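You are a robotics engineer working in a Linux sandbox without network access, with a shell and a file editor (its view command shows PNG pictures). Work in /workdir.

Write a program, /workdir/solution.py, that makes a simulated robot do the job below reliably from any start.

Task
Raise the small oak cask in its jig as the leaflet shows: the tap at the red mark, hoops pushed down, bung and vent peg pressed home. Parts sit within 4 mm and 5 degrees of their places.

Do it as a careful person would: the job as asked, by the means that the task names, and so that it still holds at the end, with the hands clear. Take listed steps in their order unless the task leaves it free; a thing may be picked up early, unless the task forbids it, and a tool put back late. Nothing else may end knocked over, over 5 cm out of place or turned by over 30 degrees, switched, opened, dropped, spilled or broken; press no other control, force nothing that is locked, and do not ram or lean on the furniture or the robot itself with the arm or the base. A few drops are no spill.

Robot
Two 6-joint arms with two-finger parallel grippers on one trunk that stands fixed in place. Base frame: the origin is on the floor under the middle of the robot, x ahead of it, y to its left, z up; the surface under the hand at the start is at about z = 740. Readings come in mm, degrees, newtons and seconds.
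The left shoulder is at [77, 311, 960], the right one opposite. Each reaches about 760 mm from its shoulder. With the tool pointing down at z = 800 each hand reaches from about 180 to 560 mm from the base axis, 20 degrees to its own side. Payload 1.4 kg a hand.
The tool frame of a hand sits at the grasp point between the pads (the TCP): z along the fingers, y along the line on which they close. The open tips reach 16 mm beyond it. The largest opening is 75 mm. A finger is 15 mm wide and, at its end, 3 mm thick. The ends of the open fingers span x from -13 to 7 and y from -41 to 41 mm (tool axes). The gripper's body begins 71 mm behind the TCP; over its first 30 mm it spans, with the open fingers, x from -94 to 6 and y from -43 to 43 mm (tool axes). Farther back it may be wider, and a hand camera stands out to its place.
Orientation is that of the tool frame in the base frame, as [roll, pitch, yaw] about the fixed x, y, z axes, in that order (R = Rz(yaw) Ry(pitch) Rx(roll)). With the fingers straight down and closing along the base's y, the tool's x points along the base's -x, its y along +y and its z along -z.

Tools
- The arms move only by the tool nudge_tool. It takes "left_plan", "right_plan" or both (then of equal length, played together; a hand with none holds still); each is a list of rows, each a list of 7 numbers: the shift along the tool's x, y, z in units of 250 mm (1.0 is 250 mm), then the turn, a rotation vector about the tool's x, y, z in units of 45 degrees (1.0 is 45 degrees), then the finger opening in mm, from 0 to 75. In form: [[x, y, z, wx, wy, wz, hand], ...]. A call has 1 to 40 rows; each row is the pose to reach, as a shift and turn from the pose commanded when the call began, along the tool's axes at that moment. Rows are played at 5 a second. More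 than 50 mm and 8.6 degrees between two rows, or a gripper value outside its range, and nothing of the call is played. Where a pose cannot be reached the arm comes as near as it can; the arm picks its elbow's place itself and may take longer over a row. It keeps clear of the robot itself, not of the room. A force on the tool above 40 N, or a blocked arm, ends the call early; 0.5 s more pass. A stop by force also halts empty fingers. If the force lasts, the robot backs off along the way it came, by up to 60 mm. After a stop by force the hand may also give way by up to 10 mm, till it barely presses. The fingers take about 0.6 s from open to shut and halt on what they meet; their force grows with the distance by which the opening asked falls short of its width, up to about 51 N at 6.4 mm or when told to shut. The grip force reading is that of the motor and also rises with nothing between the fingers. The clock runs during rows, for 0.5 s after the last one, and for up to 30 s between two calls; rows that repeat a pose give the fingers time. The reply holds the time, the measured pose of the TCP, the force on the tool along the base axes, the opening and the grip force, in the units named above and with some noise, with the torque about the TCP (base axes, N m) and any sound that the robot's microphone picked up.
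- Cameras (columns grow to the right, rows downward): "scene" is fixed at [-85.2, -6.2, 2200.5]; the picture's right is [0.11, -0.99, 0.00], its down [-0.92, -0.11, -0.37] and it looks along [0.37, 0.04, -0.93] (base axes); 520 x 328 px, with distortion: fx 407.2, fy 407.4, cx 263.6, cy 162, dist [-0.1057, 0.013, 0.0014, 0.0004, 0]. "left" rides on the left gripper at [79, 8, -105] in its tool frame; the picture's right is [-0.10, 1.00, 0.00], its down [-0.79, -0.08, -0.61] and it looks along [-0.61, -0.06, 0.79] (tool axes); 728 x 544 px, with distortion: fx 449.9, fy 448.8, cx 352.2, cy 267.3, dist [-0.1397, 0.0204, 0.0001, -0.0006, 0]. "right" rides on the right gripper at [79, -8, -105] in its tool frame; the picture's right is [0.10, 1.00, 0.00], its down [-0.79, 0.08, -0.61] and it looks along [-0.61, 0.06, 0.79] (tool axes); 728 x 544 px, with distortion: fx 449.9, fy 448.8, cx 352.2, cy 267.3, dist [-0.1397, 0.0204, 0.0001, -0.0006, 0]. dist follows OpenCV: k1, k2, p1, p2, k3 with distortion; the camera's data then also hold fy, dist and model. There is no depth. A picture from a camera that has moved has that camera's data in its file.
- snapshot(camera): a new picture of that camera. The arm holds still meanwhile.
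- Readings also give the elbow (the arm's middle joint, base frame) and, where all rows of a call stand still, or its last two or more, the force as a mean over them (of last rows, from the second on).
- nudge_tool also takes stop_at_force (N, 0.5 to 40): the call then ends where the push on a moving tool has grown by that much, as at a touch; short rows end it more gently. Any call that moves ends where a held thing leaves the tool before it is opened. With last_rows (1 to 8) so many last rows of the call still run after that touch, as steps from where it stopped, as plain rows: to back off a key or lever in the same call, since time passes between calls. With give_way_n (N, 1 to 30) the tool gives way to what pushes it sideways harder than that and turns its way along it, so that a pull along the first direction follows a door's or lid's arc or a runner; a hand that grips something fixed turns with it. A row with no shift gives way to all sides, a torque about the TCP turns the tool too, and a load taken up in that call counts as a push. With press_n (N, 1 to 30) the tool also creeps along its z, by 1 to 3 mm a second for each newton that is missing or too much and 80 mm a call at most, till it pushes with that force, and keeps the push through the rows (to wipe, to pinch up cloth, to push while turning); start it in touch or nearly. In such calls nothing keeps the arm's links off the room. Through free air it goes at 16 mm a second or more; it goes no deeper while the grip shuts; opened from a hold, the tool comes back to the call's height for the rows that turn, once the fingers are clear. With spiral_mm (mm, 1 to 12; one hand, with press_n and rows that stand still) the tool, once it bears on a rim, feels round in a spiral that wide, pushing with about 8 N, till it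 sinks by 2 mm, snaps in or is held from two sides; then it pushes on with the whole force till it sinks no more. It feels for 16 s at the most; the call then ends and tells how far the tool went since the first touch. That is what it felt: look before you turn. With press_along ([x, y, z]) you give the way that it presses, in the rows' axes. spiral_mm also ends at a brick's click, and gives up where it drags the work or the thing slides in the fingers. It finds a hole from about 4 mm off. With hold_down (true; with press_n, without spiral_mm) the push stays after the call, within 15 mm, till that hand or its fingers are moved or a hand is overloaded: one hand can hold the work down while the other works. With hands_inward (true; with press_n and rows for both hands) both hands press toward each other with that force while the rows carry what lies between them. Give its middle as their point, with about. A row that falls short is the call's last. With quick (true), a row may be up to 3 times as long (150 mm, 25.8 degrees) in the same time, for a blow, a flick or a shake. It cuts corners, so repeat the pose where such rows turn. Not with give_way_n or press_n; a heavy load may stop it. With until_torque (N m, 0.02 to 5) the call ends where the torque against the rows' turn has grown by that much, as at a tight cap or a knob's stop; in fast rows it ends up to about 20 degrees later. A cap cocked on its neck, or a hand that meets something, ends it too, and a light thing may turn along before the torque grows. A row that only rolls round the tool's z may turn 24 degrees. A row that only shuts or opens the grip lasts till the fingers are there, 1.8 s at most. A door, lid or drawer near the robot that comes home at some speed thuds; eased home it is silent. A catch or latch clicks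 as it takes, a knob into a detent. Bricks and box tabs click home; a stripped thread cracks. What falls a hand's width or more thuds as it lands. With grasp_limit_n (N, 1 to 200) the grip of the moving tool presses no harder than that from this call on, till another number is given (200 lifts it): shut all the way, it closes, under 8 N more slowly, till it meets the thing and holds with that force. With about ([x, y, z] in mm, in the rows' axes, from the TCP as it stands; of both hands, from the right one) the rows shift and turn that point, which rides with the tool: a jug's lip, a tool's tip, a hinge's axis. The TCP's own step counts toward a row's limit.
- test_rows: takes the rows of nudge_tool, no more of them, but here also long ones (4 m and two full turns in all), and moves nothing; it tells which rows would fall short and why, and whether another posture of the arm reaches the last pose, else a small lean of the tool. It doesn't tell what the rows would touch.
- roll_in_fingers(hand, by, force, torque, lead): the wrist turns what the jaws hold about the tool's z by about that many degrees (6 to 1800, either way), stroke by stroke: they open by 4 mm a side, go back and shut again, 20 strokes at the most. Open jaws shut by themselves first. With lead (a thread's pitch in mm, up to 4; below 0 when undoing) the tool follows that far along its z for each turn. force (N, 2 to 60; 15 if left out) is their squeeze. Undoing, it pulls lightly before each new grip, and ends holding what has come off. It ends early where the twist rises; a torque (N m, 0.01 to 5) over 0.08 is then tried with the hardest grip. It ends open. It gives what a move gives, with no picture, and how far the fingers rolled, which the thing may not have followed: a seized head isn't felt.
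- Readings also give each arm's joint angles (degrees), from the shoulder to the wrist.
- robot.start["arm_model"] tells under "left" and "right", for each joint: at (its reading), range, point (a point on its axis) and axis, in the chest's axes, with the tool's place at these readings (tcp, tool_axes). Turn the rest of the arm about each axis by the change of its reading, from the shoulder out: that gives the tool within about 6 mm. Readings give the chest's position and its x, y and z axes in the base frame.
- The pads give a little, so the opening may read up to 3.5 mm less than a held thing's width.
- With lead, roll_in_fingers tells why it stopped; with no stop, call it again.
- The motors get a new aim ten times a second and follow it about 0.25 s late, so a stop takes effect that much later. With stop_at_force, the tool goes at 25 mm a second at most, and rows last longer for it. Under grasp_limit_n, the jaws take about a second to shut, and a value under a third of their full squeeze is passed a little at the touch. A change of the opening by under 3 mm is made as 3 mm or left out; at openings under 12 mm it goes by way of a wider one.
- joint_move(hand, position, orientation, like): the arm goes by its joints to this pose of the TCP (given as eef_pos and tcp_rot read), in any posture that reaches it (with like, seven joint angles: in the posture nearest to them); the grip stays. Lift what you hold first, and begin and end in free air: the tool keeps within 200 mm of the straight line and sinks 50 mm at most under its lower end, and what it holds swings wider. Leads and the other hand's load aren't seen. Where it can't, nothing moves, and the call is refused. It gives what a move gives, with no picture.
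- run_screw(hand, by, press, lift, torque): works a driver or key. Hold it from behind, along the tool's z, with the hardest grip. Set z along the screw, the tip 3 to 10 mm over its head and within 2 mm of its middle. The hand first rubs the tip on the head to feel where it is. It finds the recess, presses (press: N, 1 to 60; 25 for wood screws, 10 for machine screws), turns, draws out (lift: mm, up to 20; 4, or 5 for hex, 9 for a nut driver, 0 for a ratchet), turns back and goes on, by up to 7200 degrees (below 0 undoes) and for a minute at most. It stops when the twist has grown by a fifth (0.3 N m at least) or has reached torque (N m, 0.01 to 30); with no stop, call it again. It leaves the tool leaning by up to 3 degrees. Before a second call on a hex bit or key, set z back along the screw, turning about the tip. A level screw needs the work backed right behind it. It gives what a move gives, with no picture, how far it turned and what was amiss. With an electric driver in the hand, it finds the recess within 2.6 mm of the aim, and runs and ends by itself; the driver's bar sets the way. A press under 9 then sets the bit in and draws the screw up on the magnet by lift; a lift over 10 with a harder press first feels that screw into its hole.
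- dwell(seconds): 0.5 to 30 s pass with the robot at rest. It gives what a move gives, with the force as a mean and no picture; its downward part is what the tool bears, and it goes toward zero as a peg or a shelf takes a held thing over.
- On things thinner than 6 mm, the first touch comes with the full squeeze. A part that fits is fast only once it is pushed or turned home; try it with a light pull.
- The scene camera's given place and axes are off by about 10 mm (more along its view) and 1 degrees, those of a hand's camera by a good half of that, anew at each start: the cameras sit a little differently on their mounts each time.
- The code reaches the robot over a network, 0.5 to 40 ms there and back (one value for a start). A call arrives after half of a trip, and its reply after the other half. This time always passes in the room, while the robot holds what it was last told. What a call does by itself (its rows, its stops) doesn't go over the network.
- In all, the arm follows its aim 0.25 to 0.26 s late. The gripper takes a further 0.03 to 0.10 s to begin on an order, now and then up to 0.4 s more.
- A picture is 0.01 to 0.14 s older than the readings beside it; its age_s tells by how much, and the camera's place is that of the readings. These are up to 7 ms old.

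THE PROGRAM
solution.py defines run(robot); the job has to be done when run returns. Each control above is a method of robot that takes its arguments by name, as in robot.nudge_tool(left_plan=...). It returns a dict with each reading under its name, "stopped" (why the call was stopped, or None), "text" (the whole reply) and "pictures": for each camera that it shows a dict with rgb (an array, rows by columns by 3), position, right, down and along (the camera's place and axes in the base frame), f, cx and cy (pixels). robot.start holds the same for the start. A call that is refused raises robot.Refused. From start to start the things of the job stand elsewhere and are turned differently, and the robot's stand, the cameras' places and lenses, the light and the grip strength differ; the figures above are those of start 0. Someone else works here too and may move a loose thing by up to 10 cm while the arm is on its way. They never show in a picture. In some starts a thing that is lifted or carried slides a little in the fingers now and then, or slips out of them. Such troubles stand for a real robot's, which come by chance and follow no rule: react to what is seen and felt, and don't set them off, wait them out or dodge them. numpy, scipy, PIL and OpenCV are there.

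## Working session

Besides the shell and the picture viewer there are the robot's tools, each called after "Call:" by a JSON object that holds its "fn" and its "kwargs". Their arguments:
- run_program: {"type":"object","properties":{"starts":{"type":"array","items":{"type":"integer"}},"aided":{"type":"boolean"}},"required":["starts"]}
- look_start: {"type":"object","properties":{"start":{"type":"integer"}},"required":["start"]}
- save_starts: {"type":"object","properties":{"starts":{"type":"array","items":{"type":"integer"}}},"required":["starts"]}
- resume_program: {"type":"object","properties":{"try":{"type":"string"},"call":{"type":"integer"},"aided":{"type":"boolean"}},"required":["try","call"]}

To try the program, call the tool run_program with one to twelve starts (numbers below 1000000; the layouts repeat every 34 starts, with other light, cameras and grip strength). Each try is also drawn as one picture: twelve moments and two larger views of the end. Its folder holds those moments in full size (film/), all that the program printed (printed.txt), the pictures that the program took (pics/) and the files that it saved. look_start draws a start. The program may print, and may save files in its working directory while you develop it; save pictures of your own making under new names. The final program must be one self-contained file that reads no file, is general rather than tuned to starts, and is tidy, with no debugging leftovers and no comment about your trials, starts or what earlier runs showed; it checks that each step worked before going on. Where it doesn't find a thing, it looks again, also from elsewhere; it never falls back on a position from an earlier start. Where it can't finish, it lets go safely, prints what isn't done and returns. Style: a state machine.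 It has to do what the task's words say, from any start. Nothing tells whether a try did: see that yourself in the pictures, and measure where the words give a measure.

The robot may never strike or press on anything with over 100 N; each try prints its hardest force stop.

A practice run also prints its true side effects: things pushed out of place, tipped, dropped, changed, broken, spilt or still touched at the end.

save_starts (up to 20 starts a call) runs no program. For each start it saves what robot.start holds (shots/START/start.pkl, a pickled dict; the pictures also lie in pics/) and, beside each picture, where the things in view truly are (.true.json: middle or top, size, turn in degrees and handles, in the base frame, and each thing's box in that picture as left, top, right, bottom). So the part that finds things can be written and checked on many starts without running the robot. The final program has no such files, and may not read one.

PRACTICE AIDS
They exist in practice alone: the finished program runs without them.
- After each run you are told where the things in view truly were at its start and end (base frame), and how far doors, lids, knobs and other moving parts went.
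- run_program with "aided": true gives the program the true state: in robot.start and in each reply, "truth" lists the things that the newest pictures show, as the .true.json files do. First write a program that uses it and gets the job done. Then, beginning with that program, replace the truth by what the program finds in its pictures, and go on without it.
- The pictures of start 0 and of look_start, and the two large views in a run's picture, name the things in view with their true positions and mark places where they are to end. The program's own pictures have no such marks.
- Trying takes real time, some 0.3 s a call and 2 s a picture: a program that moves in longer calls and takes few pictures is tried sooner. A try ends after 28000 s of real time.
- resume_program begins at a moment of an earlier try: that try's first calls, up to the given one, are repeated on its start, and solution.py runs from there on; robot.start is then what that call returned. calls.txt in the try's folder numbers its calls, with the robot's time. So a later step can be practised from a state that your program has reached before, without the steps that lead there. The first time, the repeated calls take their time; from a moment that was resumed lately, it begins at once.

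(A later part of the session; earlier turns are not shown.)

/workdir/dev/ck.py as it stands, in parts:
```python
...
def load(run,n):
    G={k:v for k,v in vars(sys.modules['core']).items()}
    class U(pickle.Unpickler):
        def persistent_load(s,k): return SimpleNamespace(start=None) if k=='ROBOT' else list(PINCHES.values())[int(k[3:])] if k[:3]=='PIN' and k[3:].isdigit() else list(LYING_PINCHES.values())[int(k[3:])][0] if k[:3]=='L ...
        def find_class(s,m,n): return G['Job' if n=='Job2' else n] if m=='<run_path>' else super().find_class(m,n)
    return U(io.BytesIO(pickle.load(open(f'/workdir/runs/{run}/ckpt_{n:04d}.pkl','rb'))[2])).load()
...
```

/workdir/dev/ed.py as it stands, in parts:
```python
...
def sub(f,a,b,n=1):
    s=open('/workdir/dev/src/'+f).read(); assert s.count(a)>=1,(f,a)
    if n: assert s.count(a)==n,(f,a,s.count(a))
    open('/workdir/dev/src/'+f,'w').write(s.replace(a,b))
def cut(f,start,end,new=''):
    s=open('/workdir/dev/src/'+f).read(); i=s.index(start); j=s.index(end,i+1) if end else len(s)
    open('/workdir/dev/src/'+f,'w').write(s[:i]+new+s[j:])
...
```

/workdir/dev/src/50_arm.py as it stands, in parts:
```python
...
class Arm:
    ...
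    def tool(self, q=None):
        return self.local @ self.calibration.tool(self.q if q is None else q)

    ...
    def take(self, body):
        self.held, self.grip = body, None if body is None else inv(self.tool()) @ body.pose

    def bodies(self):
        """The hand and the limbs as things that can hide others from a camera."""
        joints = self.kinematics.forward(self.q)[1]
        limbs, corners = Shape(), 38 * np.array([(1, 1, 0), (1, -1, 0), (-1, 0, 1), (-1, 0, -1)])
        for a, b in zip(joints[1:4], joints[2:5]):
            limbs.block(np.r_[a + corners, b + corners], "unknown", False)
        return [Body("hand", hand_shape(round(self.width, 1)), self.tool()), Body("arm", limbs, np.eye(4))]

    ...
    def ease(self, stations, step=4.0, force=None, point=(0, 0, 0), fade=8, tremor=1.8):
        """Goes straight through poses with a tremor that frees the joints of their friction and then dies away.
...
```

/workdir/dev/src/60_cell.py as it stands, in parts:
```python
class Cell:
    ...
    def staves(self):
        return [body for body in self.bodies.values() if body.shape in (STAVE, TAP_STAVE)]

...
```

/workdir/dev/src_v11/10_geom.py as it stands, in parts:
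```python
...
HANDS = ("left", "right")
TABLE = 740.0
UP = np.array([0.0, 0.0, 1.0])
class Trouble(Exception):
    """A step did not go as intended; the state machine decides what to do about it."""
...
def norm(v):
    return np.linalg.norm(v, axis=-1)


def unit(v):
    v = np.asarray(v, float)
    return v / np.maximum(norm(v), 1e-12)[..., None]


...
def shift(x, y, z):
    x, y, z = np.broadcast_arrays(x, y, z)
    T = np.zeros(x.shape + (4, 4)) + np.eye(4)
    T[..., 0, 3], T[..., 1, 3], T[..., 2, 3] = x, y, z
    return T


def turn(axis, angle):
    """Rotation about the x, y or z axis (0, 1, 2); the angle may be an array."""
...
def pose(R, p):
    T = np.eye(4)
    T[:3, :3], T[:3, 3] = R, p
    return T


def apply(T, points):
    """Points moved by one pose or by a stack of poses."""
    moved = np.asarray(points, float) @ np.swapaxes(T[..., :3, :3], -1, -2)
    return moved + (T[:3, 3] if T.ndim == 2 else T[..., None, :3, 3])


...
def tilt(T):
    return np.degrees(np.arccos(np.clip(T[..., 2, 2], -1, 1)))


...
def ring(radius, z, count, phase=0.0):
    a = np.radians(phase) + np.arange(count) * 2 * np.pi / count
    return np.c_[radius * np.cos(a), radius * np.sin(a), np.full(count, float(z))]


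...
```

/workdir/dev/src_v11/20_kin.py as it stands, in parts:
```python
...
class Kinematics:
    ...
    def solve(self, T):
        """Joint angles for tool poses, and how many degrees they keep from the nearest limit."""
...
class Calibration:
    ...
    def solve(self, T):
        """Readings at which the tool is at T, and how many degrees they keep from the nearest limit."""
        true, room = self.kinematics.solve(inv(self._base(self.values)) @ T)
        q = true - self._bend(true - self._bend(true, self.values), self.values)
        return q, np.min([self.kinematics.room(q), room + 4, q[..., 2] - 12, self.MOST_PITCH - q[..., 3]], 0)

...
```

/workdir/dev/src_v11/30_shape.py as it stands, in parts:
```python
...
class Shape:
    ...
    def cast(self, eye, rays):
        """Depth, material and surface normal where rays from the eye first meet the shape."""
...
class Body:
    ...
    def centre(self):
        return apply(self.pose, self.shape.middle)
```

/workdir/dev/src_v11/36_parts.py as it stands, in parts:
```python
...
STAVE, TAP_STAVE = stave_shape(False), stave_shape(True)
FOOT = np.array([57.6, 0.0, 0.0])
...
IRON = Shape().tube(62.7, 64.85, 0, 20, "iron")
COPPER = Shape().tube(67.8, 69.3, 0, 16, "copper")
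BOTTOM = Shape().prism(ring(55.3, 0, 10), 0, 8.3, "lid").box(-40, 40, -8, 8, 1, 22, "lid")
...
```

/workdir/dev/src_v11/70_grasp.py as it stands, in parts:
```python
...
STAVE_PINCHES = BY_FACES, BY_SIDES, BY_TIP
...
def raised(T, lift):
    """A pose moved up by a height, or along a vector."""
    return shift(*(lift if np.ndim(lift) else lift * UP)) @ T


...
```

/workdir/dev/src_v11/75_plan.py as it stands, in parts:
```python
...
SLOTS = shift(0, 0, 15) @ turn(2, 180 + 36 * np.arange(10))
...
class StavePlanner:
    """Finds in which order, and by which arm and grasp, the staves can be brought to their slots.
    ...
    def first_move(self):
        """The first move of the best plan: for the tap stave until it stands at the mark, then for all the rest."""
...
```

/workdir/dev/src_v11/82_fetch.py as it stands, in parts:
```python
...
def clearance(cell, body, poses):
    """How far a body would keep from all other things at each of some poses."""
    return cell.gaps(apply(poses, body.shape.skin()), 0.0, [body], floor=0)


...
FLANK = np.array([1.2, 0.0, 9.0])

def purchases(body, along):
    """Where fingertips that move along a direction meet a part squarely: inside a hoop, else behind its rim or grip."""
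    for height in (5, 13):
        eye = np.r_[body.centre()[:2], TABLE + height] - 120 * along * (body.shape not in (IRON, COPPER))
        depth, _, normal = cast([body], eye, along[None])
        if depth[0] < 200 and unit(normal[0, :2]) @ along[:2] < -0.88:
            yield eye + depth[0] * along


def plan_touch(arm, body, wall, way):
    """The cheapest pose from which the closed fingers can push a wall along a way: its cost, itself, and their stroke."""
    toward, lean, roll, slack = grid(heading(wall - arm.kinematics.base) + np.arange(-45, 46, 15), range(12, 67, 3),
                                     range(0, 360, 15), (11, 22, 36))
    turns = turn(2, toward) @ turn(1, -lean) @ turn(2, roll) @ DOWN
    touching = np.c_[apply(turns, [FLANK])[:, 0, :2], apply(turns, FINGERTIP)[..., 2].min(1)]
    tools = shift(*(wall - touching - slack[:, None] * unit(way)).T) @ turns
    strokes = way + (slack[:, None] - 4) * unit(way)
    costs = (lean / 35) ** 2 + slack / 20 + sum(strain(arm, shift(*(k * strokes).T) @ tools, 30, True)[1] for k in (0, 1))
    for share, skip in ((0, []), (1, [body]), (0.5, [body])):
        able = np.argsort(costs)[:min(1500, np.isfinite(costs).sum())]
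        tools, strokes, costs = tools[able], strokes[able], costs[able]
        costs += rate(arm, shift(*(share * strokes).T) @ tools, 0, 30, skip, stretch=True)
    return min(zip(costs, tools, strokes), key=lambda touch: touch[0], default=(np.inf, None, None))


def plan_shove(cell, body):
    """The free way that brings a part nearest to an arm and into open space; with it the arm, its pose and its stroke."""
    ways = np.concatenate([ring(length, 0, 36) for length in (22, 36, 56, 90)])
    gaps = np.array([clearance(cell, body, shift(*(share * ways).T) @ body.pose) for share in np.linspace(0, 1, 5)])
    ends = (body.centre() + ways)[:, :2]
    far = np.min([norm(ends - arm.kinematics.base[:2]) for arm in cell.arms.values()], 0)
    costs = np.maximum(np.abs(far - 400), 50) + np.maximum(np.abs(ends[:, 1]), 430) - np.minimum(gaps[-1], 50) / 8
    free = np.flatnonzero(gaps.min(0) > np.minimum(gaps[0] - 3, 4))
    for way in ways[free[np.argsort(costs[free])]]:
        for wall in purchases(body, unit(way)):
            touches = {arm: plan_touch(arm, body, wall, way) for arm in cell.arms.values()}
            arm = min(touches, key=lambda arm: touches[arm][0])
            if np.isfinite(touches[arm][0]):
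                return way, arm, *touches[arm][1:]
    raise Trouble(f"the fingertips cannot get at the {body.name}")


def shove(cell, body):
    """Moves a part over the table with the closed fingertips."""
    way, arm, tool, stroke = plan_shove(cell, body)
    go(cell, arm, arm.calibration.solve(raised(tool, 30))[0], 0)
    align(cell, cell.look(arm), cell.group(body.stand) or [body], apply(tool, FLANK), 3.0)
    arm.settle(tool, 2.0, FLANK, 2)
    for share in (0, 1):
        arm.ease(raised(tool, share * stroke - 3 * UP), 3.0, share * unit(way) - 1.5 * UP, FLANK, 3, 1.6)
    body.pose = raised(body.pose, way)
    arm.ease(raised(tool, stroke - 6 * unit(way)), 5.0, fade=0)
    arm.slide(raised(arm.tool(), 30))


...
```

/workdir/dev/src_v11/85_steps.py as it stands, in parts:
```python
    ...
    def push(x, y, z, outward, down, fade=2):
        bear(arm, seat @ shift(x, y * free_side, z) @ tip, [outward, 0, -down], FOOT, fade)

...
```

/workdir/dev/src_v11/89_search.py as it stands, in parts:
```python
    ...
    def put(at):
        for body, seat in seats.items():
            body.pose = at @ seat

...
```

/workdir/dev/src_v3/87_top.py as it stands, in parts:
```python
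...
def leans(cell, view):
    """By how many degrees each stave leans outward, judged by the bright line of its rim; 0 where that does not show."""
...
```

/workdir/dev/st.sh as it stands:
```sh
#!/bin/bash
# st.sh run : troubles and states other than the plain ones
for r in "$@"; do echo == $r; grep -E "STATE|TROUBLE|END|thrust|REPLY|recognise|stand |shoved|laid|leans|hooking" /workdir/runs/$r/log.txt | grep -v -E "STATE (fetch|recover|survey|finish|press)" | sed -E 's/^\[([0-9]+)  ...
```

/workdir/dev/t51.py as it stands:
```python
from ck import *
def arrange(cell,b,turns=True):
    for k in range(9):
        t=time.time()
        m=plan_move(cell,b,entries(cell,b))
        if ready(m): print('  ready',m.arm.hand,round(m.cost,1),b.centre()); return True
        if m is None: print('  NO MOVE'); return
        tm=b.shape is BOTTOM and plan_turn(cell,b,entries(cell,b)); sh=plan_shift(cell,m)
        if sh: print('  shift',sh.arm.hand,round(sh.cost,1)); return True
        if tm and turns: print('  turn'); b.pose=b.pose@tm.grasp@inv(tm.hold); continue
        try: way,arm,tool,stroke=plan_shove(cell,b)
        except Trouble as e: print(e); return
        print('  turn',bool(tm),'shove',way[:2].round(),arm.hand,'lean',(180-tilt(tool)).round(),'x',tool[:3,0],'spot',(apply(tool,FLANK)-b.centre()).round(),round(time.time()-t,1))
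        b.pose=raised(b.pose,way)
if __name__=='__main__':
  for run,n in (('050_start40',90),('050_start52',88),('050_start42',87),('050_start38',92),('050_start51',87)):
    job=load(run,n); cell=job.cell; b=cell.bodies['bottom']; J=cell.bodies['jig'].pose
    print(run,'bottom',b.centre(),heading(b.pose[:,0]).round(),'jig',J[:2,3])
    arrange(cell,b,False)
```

```bash
cd /workdir/dev; python - <<'E'
from ed import *
cut('82_fetch.py','def purchases','def plan_touch','''def purchases(body, along):
    """Where fingertips can move a part along a direction, with how far behind it they may start and their push down (N).

    They meet a hoop from inside, and other parts behind the rim or the grip; the bottom can also be dragged by its bar.
    """
    for height in (5, 13):
        eye = np.r_[body.centre()[:2], TABLE + height] - 120 * along * (body.shape not in (IRON, COPPER))
        depth, _, normal = cast([body], eye, along[None])
        if depth[0] < 200 and unit(normal[0, :2]) @ along[:2] < -0.88:
            yield eye + depth[0] * along, (11, 22, 36), 1.5
    if body.shape is BOTTOM:
        yield apply(body.pose, [0, 0, 25]) + 4 * along, (4,), 4.5


''')
sub('82_fetch.py','def plan_touch(arm, body, wall, way):','def plan_touch(arm, body, wall, slacks, way):')
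sub('82_fetch.py','range(0, 360, 15), (11, 22, 36))','range(0, 360, 15), slacks)')
sub('82_fetch.py','''; with it the arm, its pose and its stroke."""''','''; with it the arm, its pose, stroke and push."""''')
sub('82_fetch.py','''        for wall in purchases(body, unit(way)):
            touches = {arm: plan_touch(arm, body, wall, way) for arm in cell.arms.values()}''','''        for wall, slacks, down in purchases(body, unit(way)):
            touches = {arm: plan_touch(arm, body, wall, slacks, way) for arm in cell.arms.values()}''')
sub('82_fetch.py','return way, arm, *touches[arm][1:]','return way, arm, *touches[arm][1:], down')
sub('82_fetch.py','way, arm, tool, stroke = plan_shove','way, arm, tool, stroke, down = plan_shove')
sub('82_fetch.py','share * unit(way) - 1.5 * UP, FLANK','down * (0.6 * share * unit(way) - UP), FLANK')
sub('82_fetch.py','''    arm.ease(raised(tool, stroke - 6 * unit(way)), 5.0, fade=0)
''','''    arm.ease(raised(arm.tool(), 3 * UP - 6 * unit(way)), 5.0, fade=0)
''')
E
sed -i 's/way,arm,tool,stroke=plan_shove/way,arm,tool,stroke,down=plan_shove/; s/round(time.time()-t,1))/down,round(time.time()-t,1))/' t51.py; grep -n "shove" dbg.py job.py; python build.py dbg.py job.py; time python t51.py
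```

```text
job.py:19:_wrap('shove',lambda r,cell,b:P('  shoved to',b.centre(),tnear(b)))
job.py:20:_wrap('plan_shove',lambda r,cell,b:P('  shoved plan',r[0],r[1].hand,'lean',180-tilt(r[2]),'x',r[2][:3,0],tnear(b)))
2986 lines
050_start40 bottom [697.41  51.3  750.87] 90.0 jig [547.35  91.24]
  turn False shove [ 0. 90.] left lean 54.0 x [ 0.55  0.73 -0.4 ] spot [  0. -66.   1.] 1.5 1.8
  turn True shove [ 0. 90.] left lean 45.0 x [ 0.38  0.91 -0.18] spot [  0. -66.   1.] 1.5 2.2
  turn True shove [-89.  16.] left lean 51.0 x [-0.02 -0.98 -0.2 ] spot [ 63. -11.   1.] 1.5 1.9
  turn True shove [-89.  16.] left lean 33.0 x [ 0.14  0.98 -0.14] spot [ 63. -11.   1.] 1.5 2.8
  ready left 1.7 [520.14 262.55 750.87]
050_start52 bottom [711.34  62.88 750.69] 88.0 jig [547.64  89.64]
  turn False shove [-16.  89.] left lean 48.0 x [-0.08 -1.   -0.  ] spot [-0. -0. 20.] 4.5 1.8
  turn True shove [ 0. 90.] left lean 42.0 x [ 0.36  0.92 -0.17] spot [  0. -66.   1.] 1.5 2.1
  turn True shove [-89.  16.] left lean 51.0 x [ 0.19  0.96 -0.2 ] spot [ 63. -11.   1.] 1.5 1.9
  turn True shove [-89.  16.] left lean 33.0 x [ 0.13  0.98 -0.14] spot [ 63. -11.   2.] 1.5 2.8
  ready left 1.8 [518.45 272.77 750.69]
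050_start42 bottom [728.26  24.46 750.82] 91.0 jig [574.59  90.4 ]
  turn False shove [ 0. 90.] left lean 57.0 x [ 0.47  0.86 -0.22] spot [-0.  0. 20.] 4.5 1.9
  turn False shove [ 0. 90.] left lean 54.0 x [ 0.47  0.78 -0.4 ] spot [  0. -66.   1.] 1.5 1.7
  turn True shove [-69.  58.] left lean 42.0 x [ 0.12 -0.99 -0.  ] spot [-0.  0. 20.] 4.5 1.9
  turn True shove [-90.   0.] left lean 39.0 x [ 0.11  0.98 -0.16] spot [64.  0.  1.] 1.5 2.2
  ready left 3.6 [569.32 262.31 750.82]
050_start38 bottom [717.7   84.72 750.78] 93.0 jig [543.5  133.92]
  turn False shove [-16.  89.] left lean 57.0 x [ 0.3   0.86 -0.42] spot [ 11. -64.   1.] 1.5 1.6
  turn True shove [-16.  89.] left lean 45.0 x [ 0.33  0.93 -0.18] spot [ 11. -64.   1.] 1.5 2.1
  turn True shove [-78.  45.] left lean 45.0 x [-0.02 -0.98 -0.18] spot [ 55. -32.   1.] 1.5 2.1
  turn True shove [-90.   0.] left lean 33.0 x [ 0.03  0.99 -0.14] spot [64.  0.  1.] 1.5 2.8
  ready left 1.6 [518.5  306.99 750.78]
050_start51 bottom [711.78 145.56 750.76] 82.0 jig [554.21 147.12]
  turn False shove [-10.  55.] left lean 51.0 x [ 0.2   0.9  -0.39] spot [ 11. -63.   2.] 1.5 1.6
  turn True shove [ 0. 90.] left lean 39.0 x [0.48 0.88 0.  ] spot [  0. -64.   1.] 1.5 1.8
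  turn True shove [-89.  16.] left lean 51.0 x [ 0.12  0.97 -0.2 ] spot [ 63. -11.   1.] 1.5 1.7
  turn True shove [-89.  16.] left lean 33.0 x [ 0.04 -0.99 -0.14] spot [ 63. -11.   2.] 1.5 2.7
  ready left 1.7 [524.79 321.96 750.76]
real	0m42.289s
user	1m1.390s
sys	0m1.303s
```

Call:
{"fn": "resume_program", "kwargs": {"try": "052_start76", "call": 90, "aided": true}}

```text
start 76: the program ran to its end; ended at 1439 s after 438 calls; force stops 0; side effects: none; picture: runs/055_start76/film.png
truly, at the start (base frame, mm): tap stave middle [391.0, -133.0, 821.0], turned -58.0 degrees; oak stave middle [430.0, -170.0, 821.0], turned -58.0 degrees; oak stave middle [458.0, -214.0, 821.0], turned -58.0 degrees; oak stave middle [485.0, -258.0, 821.0], turned -58.0 degrees; oak stave middle [513.0, -302.0, 821.0], turned -58.0 degrees; oak stave middle [479.0, 443.0, 821.0], turned -94.0 degrees; oak stave middle [475.0, 391.0, 821.0], turned -94.0 degrees; oak stave middle [473.0, 340.0, 821.0], turned -94.0 degrees; oak stave middle [468.0, 288.0, 821.0], turned -94.0 degrees; oak stave middle [464.0, 236.0, 821.0], turned -94.0 degrees; iron hoop middle [691.0, 303.0, 750.0], turned -104.0 degrees; iron hoop middle [773.0, 503.0, 750.0], turned -80.0 degrees; copper hoop middle [748.0, -306.0, 748.0], turned -101.0 degrees; cask bottom middle [742.0, 24.0, 751.0], turned -89.0 degrees; cask head middle [724.0, -130.0, 750.0], turned -117.0 degrees; rubber bung middle [459.0, -405.0, 761.0], turned -119.0 degrees
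truly, at the end (base frame, mm): tap stave middle [511.0, 93.0, 829.0], turned -92.0 degrees; oak stave middle [431.0, -170.0, 821.0], turned -58.0 degrees; oak stave middle [459.0, -214.0, 821.0], turned -58.0 degrees; oak stave middle [485.0, -258.0, 821.0], turned -58.0 degrees; oak stave middle [513.0, -302.0, 821.0], turned -58.0 degrees; oak stave middle [479.0, 443.0, 821.0], turned -94.0 degrees; oak stave middle [475.0, 391.0, 821.0], turned -94.0 degrees; oak stave middle [473.0, 340.0, 821.0], turned -94.0 degrees; oak stave middle [468.0, 288.0, 821.0], turned -94.0 degrees; oak stave middle [464.0, 236.0, 821.0], turned -94.0 degrees; iron hoop middle [589.0, 90.0, 765.0], turned -130.0 degrees; iron hoop middle [773.0, 503.0, 750.0], turned -80.0 degrees; copper hoop middle [748.0, -306.0, 748.0], turned -101.0 degrees; cask bottom middle [590.0, 90.0, 780.0], turned -90.0 degrees; cask head middle [724.0, -130.0, 750.0], turned -117.0 degrees; rubber bung middle [459.0, -405.0, 761.0], turned -119.0 degrees
Giving up: the staves cannot all be brought to their slots. Not in place: first rack stave 0, first rack stave 1, first rack stave 2, first rack stave 3, first rack stave 4, second rack stave 1, second rack stave 2, second rack stave 3, second rack stave 4, copper hoop, second iron hoop, head, bung, peg.
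END left 14 clock 1438.7
```

```bash
cd /workdir/dev; ./st.sh 055_start76 | head -90
```

```text
== 055_start76
91 STATE arrange
91 shoved plan [0. 90. 0.] left lean 57.00 x [0.5 0.9 -0.2] ('cask bottom', ([13., 1., 0.]), -89.0, 0)
99 shoved to [728.5 112.8 750.7] ('cask bottom', ([12., -85., 0.]), -89.0, 0)
99 STATE search
113 recognise True 3 30 [729.6 23. 750.1] tilt 0.48 z [-0. 0. 1.] x [-0. 1. -0.] ('cask bottom', ([11., 5., 1.]), -89.0, 0)
114 STATE arrange
114 shoved plan [0. 90. 0.] left lean 57.00 x [0.5 0.9 -0.2] ('cask bottom', ([11., 5., 1.]), -89.0, 0)
123 shoved to [729.6 113. 750.1] ('cask bottom', ([6., -43., 1.]), -83.0, 0)
123 STATE search
136 recognise True 3 30 [725.1 66.4 750.8] tilt 0.38 z [-0. 0. 1.] x [-0.1 1. -0.] ('cask bottom', ([11., 4., 0.]), -83.0, 0)
142 recognise True 5 10 [722.9 68.5 751.3] tilt 0.30 z [-0. 0. 1.] x [-0.1 1. -0.] ('cask bottom', ([13., 2., -0.]), -83.0, 0)
143 STATE arrange
143 shoved plan [0. 90. 0.] left lean 51.00 x [-0.1 -1. -0.] ('cask bottom', ([13., 2., -0.]), -83.0, 0)
152 shoved to [722.9 158.5 751.3] ('cask bottom', ([13., -30., -0.]), -78.0, 0)
152 STATE search
165 recognise True 3 30 [724.8 125.5 750.9] tilt 0.47 z [-0. 0. 1.] x [-0.2 1. -0.] ('cask bottom', ([11., 3., 0.]), -78.0, 0)
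171 recognise True 5 10 [722.2 127.8 751.5] tilt 0.39 z [-0. -0. 1.] x [-0.2 1. 0.] ('cask bottom', ([14., 0., -0.]), -78.0, 0)
172 STATE arrange
188 STATE arrange
188 shoved plan [-30.8 84.6 0.] left lean 51.00 x [0. -1. -0.] ('cask bottom', ([9., 2., -5.]), -30.0, 0)
196 shoved to [721.2 207.7 756.2] ('cask bottom', ([39., -84., -5.]), -29.0, 0)
196 STATE search
209 recognise True 3 30 [751.6 121.6 752.9] tilt 0.68 z [-0. 0. 1.] x [-0.9 0.5 -0.] ('cask bottom', ([8., 2., -2.]), -29.0, 0)
210 STATE arrange
210 shoved plan [-30.8 84.6 0.] left lean 51.00 x [0. -1. -0.] ('cask bottom', ([8., 2., -2.]), -29.0, 0)
219 shoved to [720.8 206.1 752.9] ('cask bottom', ([38., -82., -2.]), -29.0, 0)
219 STATE search
232 recognise True 3 30 [750.9 120.8 751.1] tilt 0.77 z [-0. 0. 1.] x [-0.9 0.5 -0.] ('cask bottom', ([8., 3., -0.]), -29.0, 0)
233 STATE arrange
233 shoved plan [-30.8 84.6 0.] left lean 51.00 x [0. -1. -0.] ('cask bottom', ([8., 3., -0.]), -29.0, 0)
242 shoved to [720.1 205.4 751.1] ('cask bottom', ([38., -81., -0.]), -29.0, 0)
242 STATE search
255 recognise True 3 30 [749.4 120.6 750.6] tilt 0.89 z [-0. 0. 1.] x [-0.9 0.5 -0.] ('cask bottom', ([9., 3., 0.]), -29.0, 0)
256 STATE arrange
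256 shoved plan [-30.8 84.6 0.] left lean 51.00 x [0. -1. -0.] ('cask bottom', ([9., 3., 0.]), -29.0, 0)
265 shoved to [718.7 205.2 750.6] ('cask bottom', ([38., -81., 0.]), -29.0, 0)
265 STATE search
278 recognise True 3 30 [748.9 121.1 751.1] tilt 0.90 z [-0. 0. 1.] x [-0.9 0.5 -0.] ('cask bottom', ([8., 3., -0.]), -29.0, 0)
279 STATE arrange
279 shoved plan [-30.8 84.6 0.] left lean 51.00 x [0. -1. -0.] ('cask bottom', ([8., 3., -0.]), -29.0, 0)
288 shoved to [718.1 205.7 751.1] ('cask bottom', ([38., -82., -0.]), -29.0, 0)
288 STATE search
301 recognise True 3 30 [748.3 121.5 751.1] tilt 0.99 z [-0. 0. 1.] x [-0.9 0.5 -0.] ('cask bottom', ([8., 2., -0.]), -29.0, 0)
302 STATE arrange
302 shoved plan [-30.8 84.6 0.] left lean 51.00 x [0. -1. -0.] ('cask bottom', ([8., 2., -0.]), -29.0, 0)
312 shoved to [717.5 206.1 751.1] ('cask bottom', ([37., -82., -0.]), -28.0, 0)
312 STATE search
325 recognise True 3 30 [747.2 121.8 751.4] tilt 0.90 z [-0. 0. 1.] x [-0.9 0.5 -0.] ('cask bottom', ([8., 2., -0.]), -28.0, 0)
326 STATE arrange
326 shoved plan [-30.8 84.6 0.] left lean 51.00 x [0. -1. -0.] ('cask bottom', ([8., 2., -0.]), -28.0, 0)
335 shoved to [716.4 206.4 751.4] ('cask bottom', ([38., -82., -0.]), -28.0, 0)
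335 STATE search
348 recognise True 3 30 [746.5 121.5 751.] tilt 0.93 z [-0. 0. 1.] x [-0.9 0.5 -0.] ('cask bottom', ([7., 3., 0.]), -28.0, 0)
349 STATE arrange
349 shoved plan [-30.8 84.6 0.] left lean 51.00 x [0. -1. -0.] ('cask bottom', ([7., 3., 0.]), -28.0, 0)
359 shoved to [715.7 206.1 751.] ('cask bottom', ([37., -82., 0.]), -28.0, 0)
359 STATE search
372 recognise True 3 30 [745.4 121.7 751.] tilt 0.91 z [-0. 0. 1.] x [-0.9 0.5 -0.] ('cask bottom', ([8., 2., 0.]), -28.0, 0)
373 STATE arrange
373 shoved plan [-15.6 88.6 0.] left lean 51.00 x [0. -1. -0.] ('cask bottom', ([8., 2., 0.]), -28.0, 0)
382 shoved to [729.7 210.4 751.] ('cask bottom', ([23., -86., 0.]), -28.0, 0)
382 STATE search
395 recognise True 3 30 [744.6 121.2 750.7] tilt 0.77 z [-0. 0. 1.] x [-0.9 0.5 -0.] ('cask bottom', ([8., 3., 0.]), -28.0, 0)
396 STATE arrange
396 shoved plan [-15.6 88.6 0.] left lean 60.00 x [0.3 0.9 -0.4] ('cask bottom', ([8., 3., 0.]), -28.0, 0)
406 shoved to [728.9 209.9 750.7] ('cask bottom', ([29., -6., 0.]), -30.0, 0)
406 STATE search
420 recognise True 3 30 [748.9 202. 751.] tilt 0.60 z [-0. 0. 1.] x [-0.9 0.5 -0.] ('cask bottom', ([9., 2., 0.]), -30.0, 0)
426 recognise True 5 10 [747.1 202.4 752.4] tilt 0.42 z [-0. 0. 1.] x [-0.9 0.5 -0.] ('cask bottom', ([11., 2., -1.]), -30.0, 0)
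520 TROUBLE choose 1 Trouble('the staves cannot all be brought to their slots')
520 STATE search
521 TROUBLE choose 2 Trouble('the staves cannot all be brought to their slots')
521 STATE search
522 TROUBLE choose 3 Trouble('the staves cannot all be brought to their slots')
522 STATE search
523 TROUBLE choose 4 Trouble('the staves cannot all be brought to their slots')
523 STATE search
524 TROUBLE choose 5 Trouble('the staves cannot all be brought to their slots')
524 STATE search
525 TROUBLE choose 6 Trouble('the staves cannot all be brought to their slots')
525 STATE search
526 TROUBLE choose 7 Trouble('the staves cannot all be brought to their slots')
526 STATE give_up
528 END ['st', 'st', 'st', 'st', 'st', 'st', 'st', 'st', 'st', 'copper hoop', 'second iron hoop', 'head', 'bung', 'peg']
```

View /workdir/runs/055_start76/film.png

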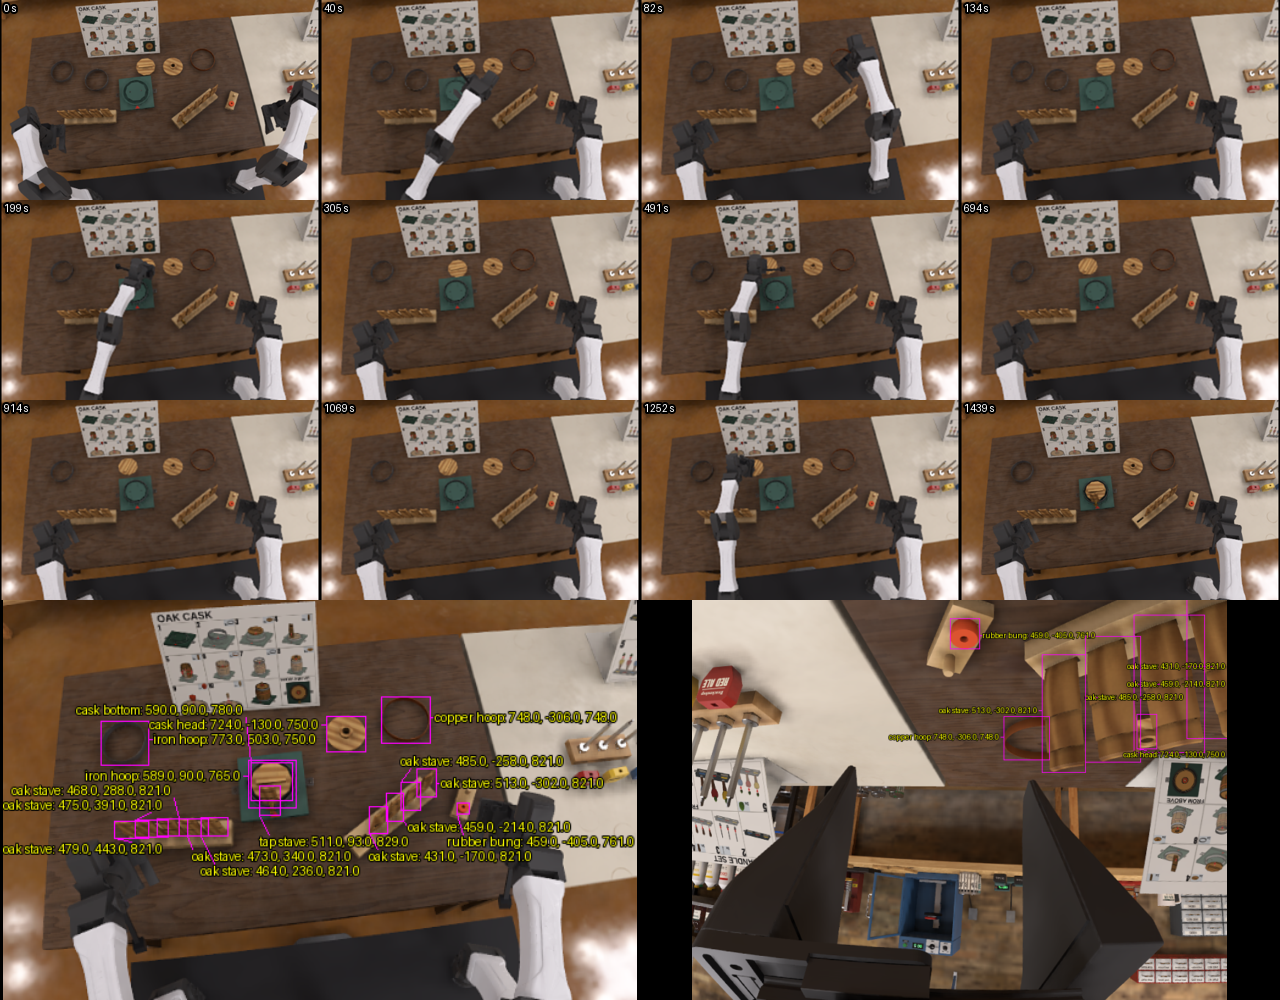

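```bash
cd /workdir/dev; python - <<'E'
from ed import *
cut('82_fetch.py','def purchases','def plan_touch','''def pushes(body, along):
    """Where fingertips that move along a direction meet a part squarely: inside a hoop, else behind its rim or grip.

    With each place come the distances behind it at which they may start, and their push down (N).
    """
    for height in (5, 13):
        eye = np.r_[body.centre()[:2], TABLE + height] - 120 * along * (body.shape not in (IRON, COPPER))
        depth, _, normal = cast([body], eye, along[None])
        if depth[0] < 200 and unit(normal[0, :2]) @ along[:2] < -0.88:
            yield eye + depth[0] * along, (11, 22, 36), 1.5


def drags(body, along):
    """The same for fingertips that bear on the bottom's bar and drag it lengthwise."""
    if body.shape is BOTTOM and abs(body.pose[:3, 0] @ along) > 0.97:
        yield apply(body.pose, [0, 0, 25]) + 4 * along, (4,), 4.5


''')
cut('82_fetch.py','def plan_shove','def shove','''def plan_shove(cell, body):
    """The free way that brings a part nearest to an arm and into open space; with it the arm, its pose, stroke and push.

    Dragging is less sure than pushing, and is tried only where no push gains anything.
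    """
    ways = np.concatenate([np.zeros((1, 3))] + [ring(length, 0, 36) for length in (22, 36, 56, 90)])
    gaps = np.array([clearance(cell, body, shift(*(share * ways).T) @ body.pose) for share in np.linspace(0, 1, 5)])
    ends = (body.centre() + ways)[:, :2]
    far = np.min([norm(ends - arm.kinematics.base[:2]) for arm in cell.arms.values()], 0)
    costs = np.maximum(np.abs(far - 400), 50) + np.maximum(np.abs(ends[:, 1]), 430) - np.minimum(gaps[-1], 50) / 8
    free = [k for k in np.argsort(costs) if k and gaps[:, k].min() > min(gaps[0, k] - 3, 4)]
    gains = np.count_nonzero(costs[free] < costs[0])
    for holds, chosen in ((pushes, free[:gains]), (drags, free[:gains]), (pushes, free[gains:])):
        for way in ways[chosen]:
            for wall, slacks, down in holds(body, unit(way)):
                touches = {arm: plan_touch(arm, body, wall, slacks, way) for arm in cell.arms.values()}
                arm = min(touches, key=lambda arm: touches[arm][0])
                if np.isfinite(touches[arm][0]):
                    return way, arm, *touches[arm][1:], down
    raise Trouble(f"the fingertips cannot get at the {body.name}")


''')
E
python build.py dbg.py job.py; ls ../runs/055_start76/*.pkl | tail -12 | tr '\n' ' '; cat > t69.py <<'E'
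from ck import *
cell=load('055_start76',int(sys.argv[1])).cell
P=StavePlanner(cell); print(P.now.astype(int),[(n,x.centre().round(),tilt(x.pose).round(1)) for n,x in cell.bodies.items() if x.stand is cell.bodies['jig']])
for h in HANDS:
    w=np.array([a.hand==h for a,_,_ in P.ways]); print(h,'put',P.put[w].min(0)[:10].round(1),'take',P.take[w].min(0).round(1))
    print(' n put',np.isfinite(P.put[w][:,:10]).sum(0),' close',np.isfinite(P.close[w][:,:10]+P.put[w][:,:10]).sum(0))
    print(' direct',[int(np.isfinite(P.put[w][:,k]+P.take[w][:,10:].min(1)).sum()) for k in range(10)])
try: m=P.first_move(); print(m.arm.hand,m.slot)
except Trouble as e: print(e)
E
python t69.py 520; ./lg.sh 055_start76 470 520 | tail -22
```

```text
2995 lines
../runs/055_start76/ckpt_0373.pkl ../runs/055_start76/ckpt_0396.pkl ../runs/055_start76/ckpt_0427.pkl ../runs/055_start76/ckpt_0458.pkl ../runs/055_start76/ckpt_0520.pkl ../runs/055_start76/ckpt_0521.pkl ../runs/055_start76/ckpt_0522.pkl ../runs/055_start76/ckpt_0523.pkl ../runs/055_start76/ckpt_0524.pkl ../runs/055_start76/ckpt_0525.pkl ../runs/055_start76/ckpt_0526.pkl ../runs/055_start76/fits.pkl [1 0 0 0 0 0 0 0 0 0 1 1 1 1 1 1 1 1 1] [('second rack stave 0', array([495.,  91., 830.]), np.float64(3.2)), ('first iron hoop', array([575.,  89., 765.]), np.float64(0.0)), ('bottom', array([575.,  89., 780.]), np.float64(0.0))]
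left put [0.4 0.3 0.3 0.4 0.9 0.9 0.4 0.3 0.3 0.8] take [0.7 1.4 1.7 3.1 3.8 3.9 2.5 1.6 1.4 2.2 0.6 0.5 0.5 0.5 0.5 2.2 2.9 4.1 inf]
 n put [42 26  9 15 12 12 14  9 28 30]  close [42 26  8 13 11 10 13  9 28 30]
 direct [42, 24, 9, 5, 0, 0, 6, 9, 28, 30]
right put [0.4 0.8 0.6 0.4 0.5 2.4 1.3 2.1 0.6 0.4] take [3.  3.3 3.8 2.8 3.7 7.2 5.8 6.8 3.9 2.8 inf inf inf 5.6 4.  0.4 0.4 0.6 0.7]
 n put [17 16 16  6  4  1  4  2  3  6]  close [17 16 16  6  3  0  2  0  3  6]
 direct [15, 16, 16, 6, 4, 0, 0, 0, 3, 3]
the staves cannot all be brought to their slots
483 steer [-0.2 -0.6 1.1]
487 locate st 0.85/0.76/87 0 [9.6 -2.6 28.7] [-0.2 0.1 0.3]
489 steer [1.4 0.2 -1.4]
493 locate st 0.91/0.75/92 0 [13.7 2.2 25.1] [0. -0.4 -0.1]
494 steer [-0.6 0.9 0.9]
498 locate st 0.84/0.76/92 0 [9.3 -0.3 28.4] [0.1 0.3 0.2]
499 bear [0. 0. -1.2] -> 0 [11.4 -0.7 20.3] [-0.1 -0. 0.1] w 7.70
500 bear [-0.5 0. -1.6] -> 0 [10.4 -5. 11.] [-1. -1.1 0.1] w 7.70
501 bear [0.1 0. -1.] -> 0 [11.4 -2.2 7.5] [-0.3 -0.8 0.3] w 7.70
502 bear [0.1 0. -1.] -> 0 [10.7 -1.9 7.1] [-0.1 -0.8 0.6] w 7.70
504 steer [-0.3 -0.8 -0.4]
508 locate st 0.88/0.77/111 0 [5.5 -0.2 26.9] [-0.1 -0.2 0.2]
509 bear [0. 0. -1.2] -> 0 [4.9 0.5 20.4] [0. -0.1 -0.1] w 7.70
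510 bear [-0.5 0. -1.6] -> 0 [-0.7 -2.5 16.4] [-0.7 0.1 -0.] w 7.70
511 bear [0.1 0. -1.] -> 0 [0.5 -2.7 9.] [-0.6 -0.3 0.] w 7.70
512 bear [0.1 0. -1.] -> 0 [-0.1 -4.1 0.6] [-0.5 -0.3 0.2] w 7.70
513 bear [0.1 0. -1.] -> 0 [1.3 -0.5 0.5] [-0.2 -0.3 -0.] w 7.70
519 locate st 0.92/0.80/69 0 [1. -1.7 0.6] [0.2 3.2 -1.]
520 DONE st jig ('tap stave', array([16., 2., -1.]), -92.0, 4) 4---------
520 TROUBLE choose 1 Trouble('the staves cannot all be brought to their slots')
520 STATE recover
520 STATE search
```

```bash
cd /workdir/dev; cat > t70.py <<'E'
from ck import *
cell=load('055_start76',520).cell
tap=[s for s in cell.staves() if s.shape is TAP_STAVE][0]
for name,at in (('now',tap.pose),('nominal',cell.bodies['jig'].pose@SLOTS[0])):
    tap.pose=at; P=StavePlanner(cell); print(name)
    for k in (4,5):
      for w in np.flatnonzero(np.isfinite(P.put[:,k])):
        arm,pinch,i=P.ways[w]
        print(' slot',k,arm.hand,STAVE_PINCHES.index(pinch),pinch.leans[i],'blocked by',np.flatnonzero(np.isinf(P.put_past[w,k])),'from',np.flatnonzero(np.isfinite(P.take[w])&np.isfinite(P.take_past[w,:,0])))
    try: m=P.first_move(); print(m.arm.hand,m.slot)
    except Trouble as e: print(e)
E
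python t70.py | cut -c1-150
```

```text
now
 slot 4 left 1 45.0 blocked by [3 5 9] from [4]
 slot 4 left 1 50.0 blocked by [0 3 5 9] from [3]
 slot 4 left 1 55.0 blocked by [3 5 9] from [3 6]
 slot 4 left 1 60.0 blocked by [0 3 5 9] from [3 6]
 slot 4 left 1 65.0 blocked by [0 3 5 8 9] from [3 6]
 slot 4 left 1 70.0 blocked by [0 3 5 8 9] from [3 6]
 slot 4 left 2 45.0 blocked by [3 5] from [4]
 slot 4 left 2 50.0 blocked by [3 5 9] from [3 4]
 slot 4 left 2 55.0 blocked by [3 5 9] from [3 6]
 slot 4 left 2 60.0 blocked by [3 5 9] from [3 6]
 slot 4 left 2 65.0 blocked by [0 3 5 9] from [3 6]
 slot 4 left 2 70.0 blocked by [0 3 5 8 9] from [3 6]
 slot 4 right 0 55.0 blocked by [] from [ 2  3  4 15 16 17 18]
 slot 4 right 0 60.0 blocked by [3] from [ 2  3  4 15 16 17 18]
 slot 4 right 0 65.0 blocked by [3] from [ 2  3  4 15 16 17 18]
 slot 4 right 0 70.0 blocked by [3] from [ 3  4 16 17 18]
 slot 5 left 1 45.0 blocked by [0 4 6] from [4]
 slot 5 left 1 50.0 blocked by [0 4 6] from [3]
 slot 5 left 1 55.0 blocked by [0 4 6] from [3 6]
 slot 5 left 1 60.0 blocked by [0 4 6] from [3 6]
 slot 5 left 1 65.0 blocked by [0 1 4 6 9] from [3 6]
 slot 5 left 1 70.0 blocked by [0 1 4 6 9] from [3 6]
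 slot 5 left 2 45.0 blocked by [0 4 6] from [4]
 slot 5 left 2 50.0 blocked by [0 4 6] from [3 4]
 slot 5 left 2 55.0 blocked by [0 4 6] from [3 6]
 slot 5 left 2 60.0 blocked by [0 4 6] from [3 6]
 slot 5 left 2 65.0 blocked by [0 4 6] from [3 6]
 slot 5 left 2 70.0 blocked by [0 1 4 6 9] from [3 6]
 slot 5 right 1 70.0 blocked by [0 1 4 6 9] from [6 7]
the staves cannot all be brought to their slots
nominal
 slot 4 left 1 45.0 blocked by [3 5 9] from [4]
 slot 4 left 1 50.0 blocked by [3 5 9] from [3 4]
 slot 4 left 1 55.0 blocked by [3 5 9] from [3 4 6]
 slot 4 left 1 60.0 blocked by [3 5 9] from [3 4 6]
 slot 4 left 1 65.0 blocked by [0 3 5 8 9] from [3]
 slot 4 left 1 70.0 blocked by [0 3 5 8 9] from [3]
 slot 4 left 2 45.0 blocked by [3 5] from [4]
 slot 4 left 2 50.0 blocked by [3 5 9] from [3 4]
 slot 4 left 2 55.0 blocked by [3 5 9] from [3 4 6]
 slot 4 left 2 60.0 blocked by [3 5 9] from [3 4 6]
 slot 4 left 2 65.0 blocked by [3 5 9] from [3]
 slot 4 left 2 70.0 blocked by [0 3 5 8 9] from [3]
 slot 4 right 0 55.0 blocked by [] from [ 2  3  4 15 16 17 18]
 slot 4 right 0 60.0 blocked by [3] from [ 2  3  4 15 16 17 18]
 slot 4 right 0 65.0 blocked by [3] from [ 2  3  4 15 16 17 18]
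 slot 4 right 0 70.0 blocked by [3] from [ 3  4 16 17 18]
 slot 5 left 1 45.0 blocked by [0 4 6] from [4]
 slot 5 left 1 50.0 blocked by [0 4 6] from [3 4]
 slot 5 left 1 55.0 blocked by [0 4 6] from [3 4 6]
 slot 5 left 1 60.0 blocked by [0 4 6] from [3 4 6]
 slot 5 left 1 65.0 blocked by [0 1 4 6 9] from [3]
 slot 5 left 1 70.0 blocked by [0 1 4 6 9] from [3]
 slot 5 left 2 45.0 blocked by [4 6] from [4]
 slot 5 left 2 50.0 blocked by [0 4 6] from [3 4]
 slot 5 left 2 55.0 blocked by [0 4 6] from [3 4 6]
 slot 5 left 2 60.0 blocked by [0 4 6] from [3 4 6]
 slot 5 left 2 65.0 blocked by [0 4 6] from [3]
 slot 5 left 2 70.0 blocked by [0 1 4 6 9] from [3]
 slot 5 right 1 70.0 blocked by [0 1 4 6 9] from [7]
right 4
```

```bash
cd /workdir/dev; cat > t71.py <<'E'
from ck import *
import core
cell=load('055_start76',520).cell
at=cell.bodies['jig'].pose@SLOTS[5]
for arm in cell.arms.values():
  for pinch in STAVE_PINCHES[:1]:
    for tipx,tipy in ((0,0),(0,4),(0,-4)):
      q,room=arm.calibration.solve(at@shift(*FOOT)@turn(1,tipy)@shift(*-FOOT)@pinch.poses); 
      ok=np.argsort(-room)[:4]
      print(arm.hand,tipy,[(int(pinch.leans[k]),round(float(room[k]),1),q[k].round().tolist()) for k in ok[:2]])
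E
python t71.py; sed -n 60,70p src/20_kin.py; grep -n "MOST_PITCH" src/*
```

```text
left 0 [(70, -30.7, [-6.0, 79.0, -1.0, 82.0, 70.0, 73.0]), (65, -35.3, [-7.0, 78.0, -1.0, 85.0, 65.0, 74.0])]
left 4 [(70, -48.9, [-5.0, 80.0, -1.0, 86.0, 70.0, 73.0]), (65, -54.4, [-6.0, 78.0, -1.0, 89.0, 65.0, 74.0])]
left -4 [(70, -13.1, [-6.0, 79.0, -1.0, 78.0, 69.0, 73.0]), (65, -16.9, [-7.0, 78.0, -1.0, 81.0, 64.0, 73.0])]
right 0 [(70, -43.2, [22.0, 80.0, 1.0, 49.0, -60.0, -36.0]), (65, -53.9, [23.0, 79.0, 1.0, 57.0, -57.0, -41.0])]
right 4 [(70, -58.6, [22.0, 80.0, 1.0, 52.0, -62.0, -35.0]), (65, -70.8, [22.0, 79.0, 1.0, 60.0, -58.0, -41.0])]
right -4 [(70, -28.3, [23.0, 80.0, 1.0, 47.0, -59.0, -38.0]), (65, -37.5, [24.0, 79.0, 1.0, 54.0, -55.0, -42.0])]
        shoulder = np.arctan2(out, up) - np.arctan2(fore * np.sin(elbow), upper + fore * np.cos(elbow))
        shoulder, elbow = np.degrees(shoulder), np.degrees(elbow)
        q = np.stack([base, shoulder, elbow, pitch - shoulder - elbow, yaw, roll], -1)
        room = np.minimum(self.room(q), np.where(cosine < 1, elbow - 12, -12 - 100 * (cosine - 1)))
        return q, room

    def room(self, q):
        return np.minimum(q - self.limits[:, 0], self.limits[:, 1] - q).min(-1)


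def nominal_mount(hand):
src/20_kin.py:84:    MOST_PITCH = 95.0
src/20_kin.py:114:        return q, np.min([self.kinematics.room(q), room + 4, q[..., 2] - 12, self.MOST_PITCH - q[..., 3]], 0)
```

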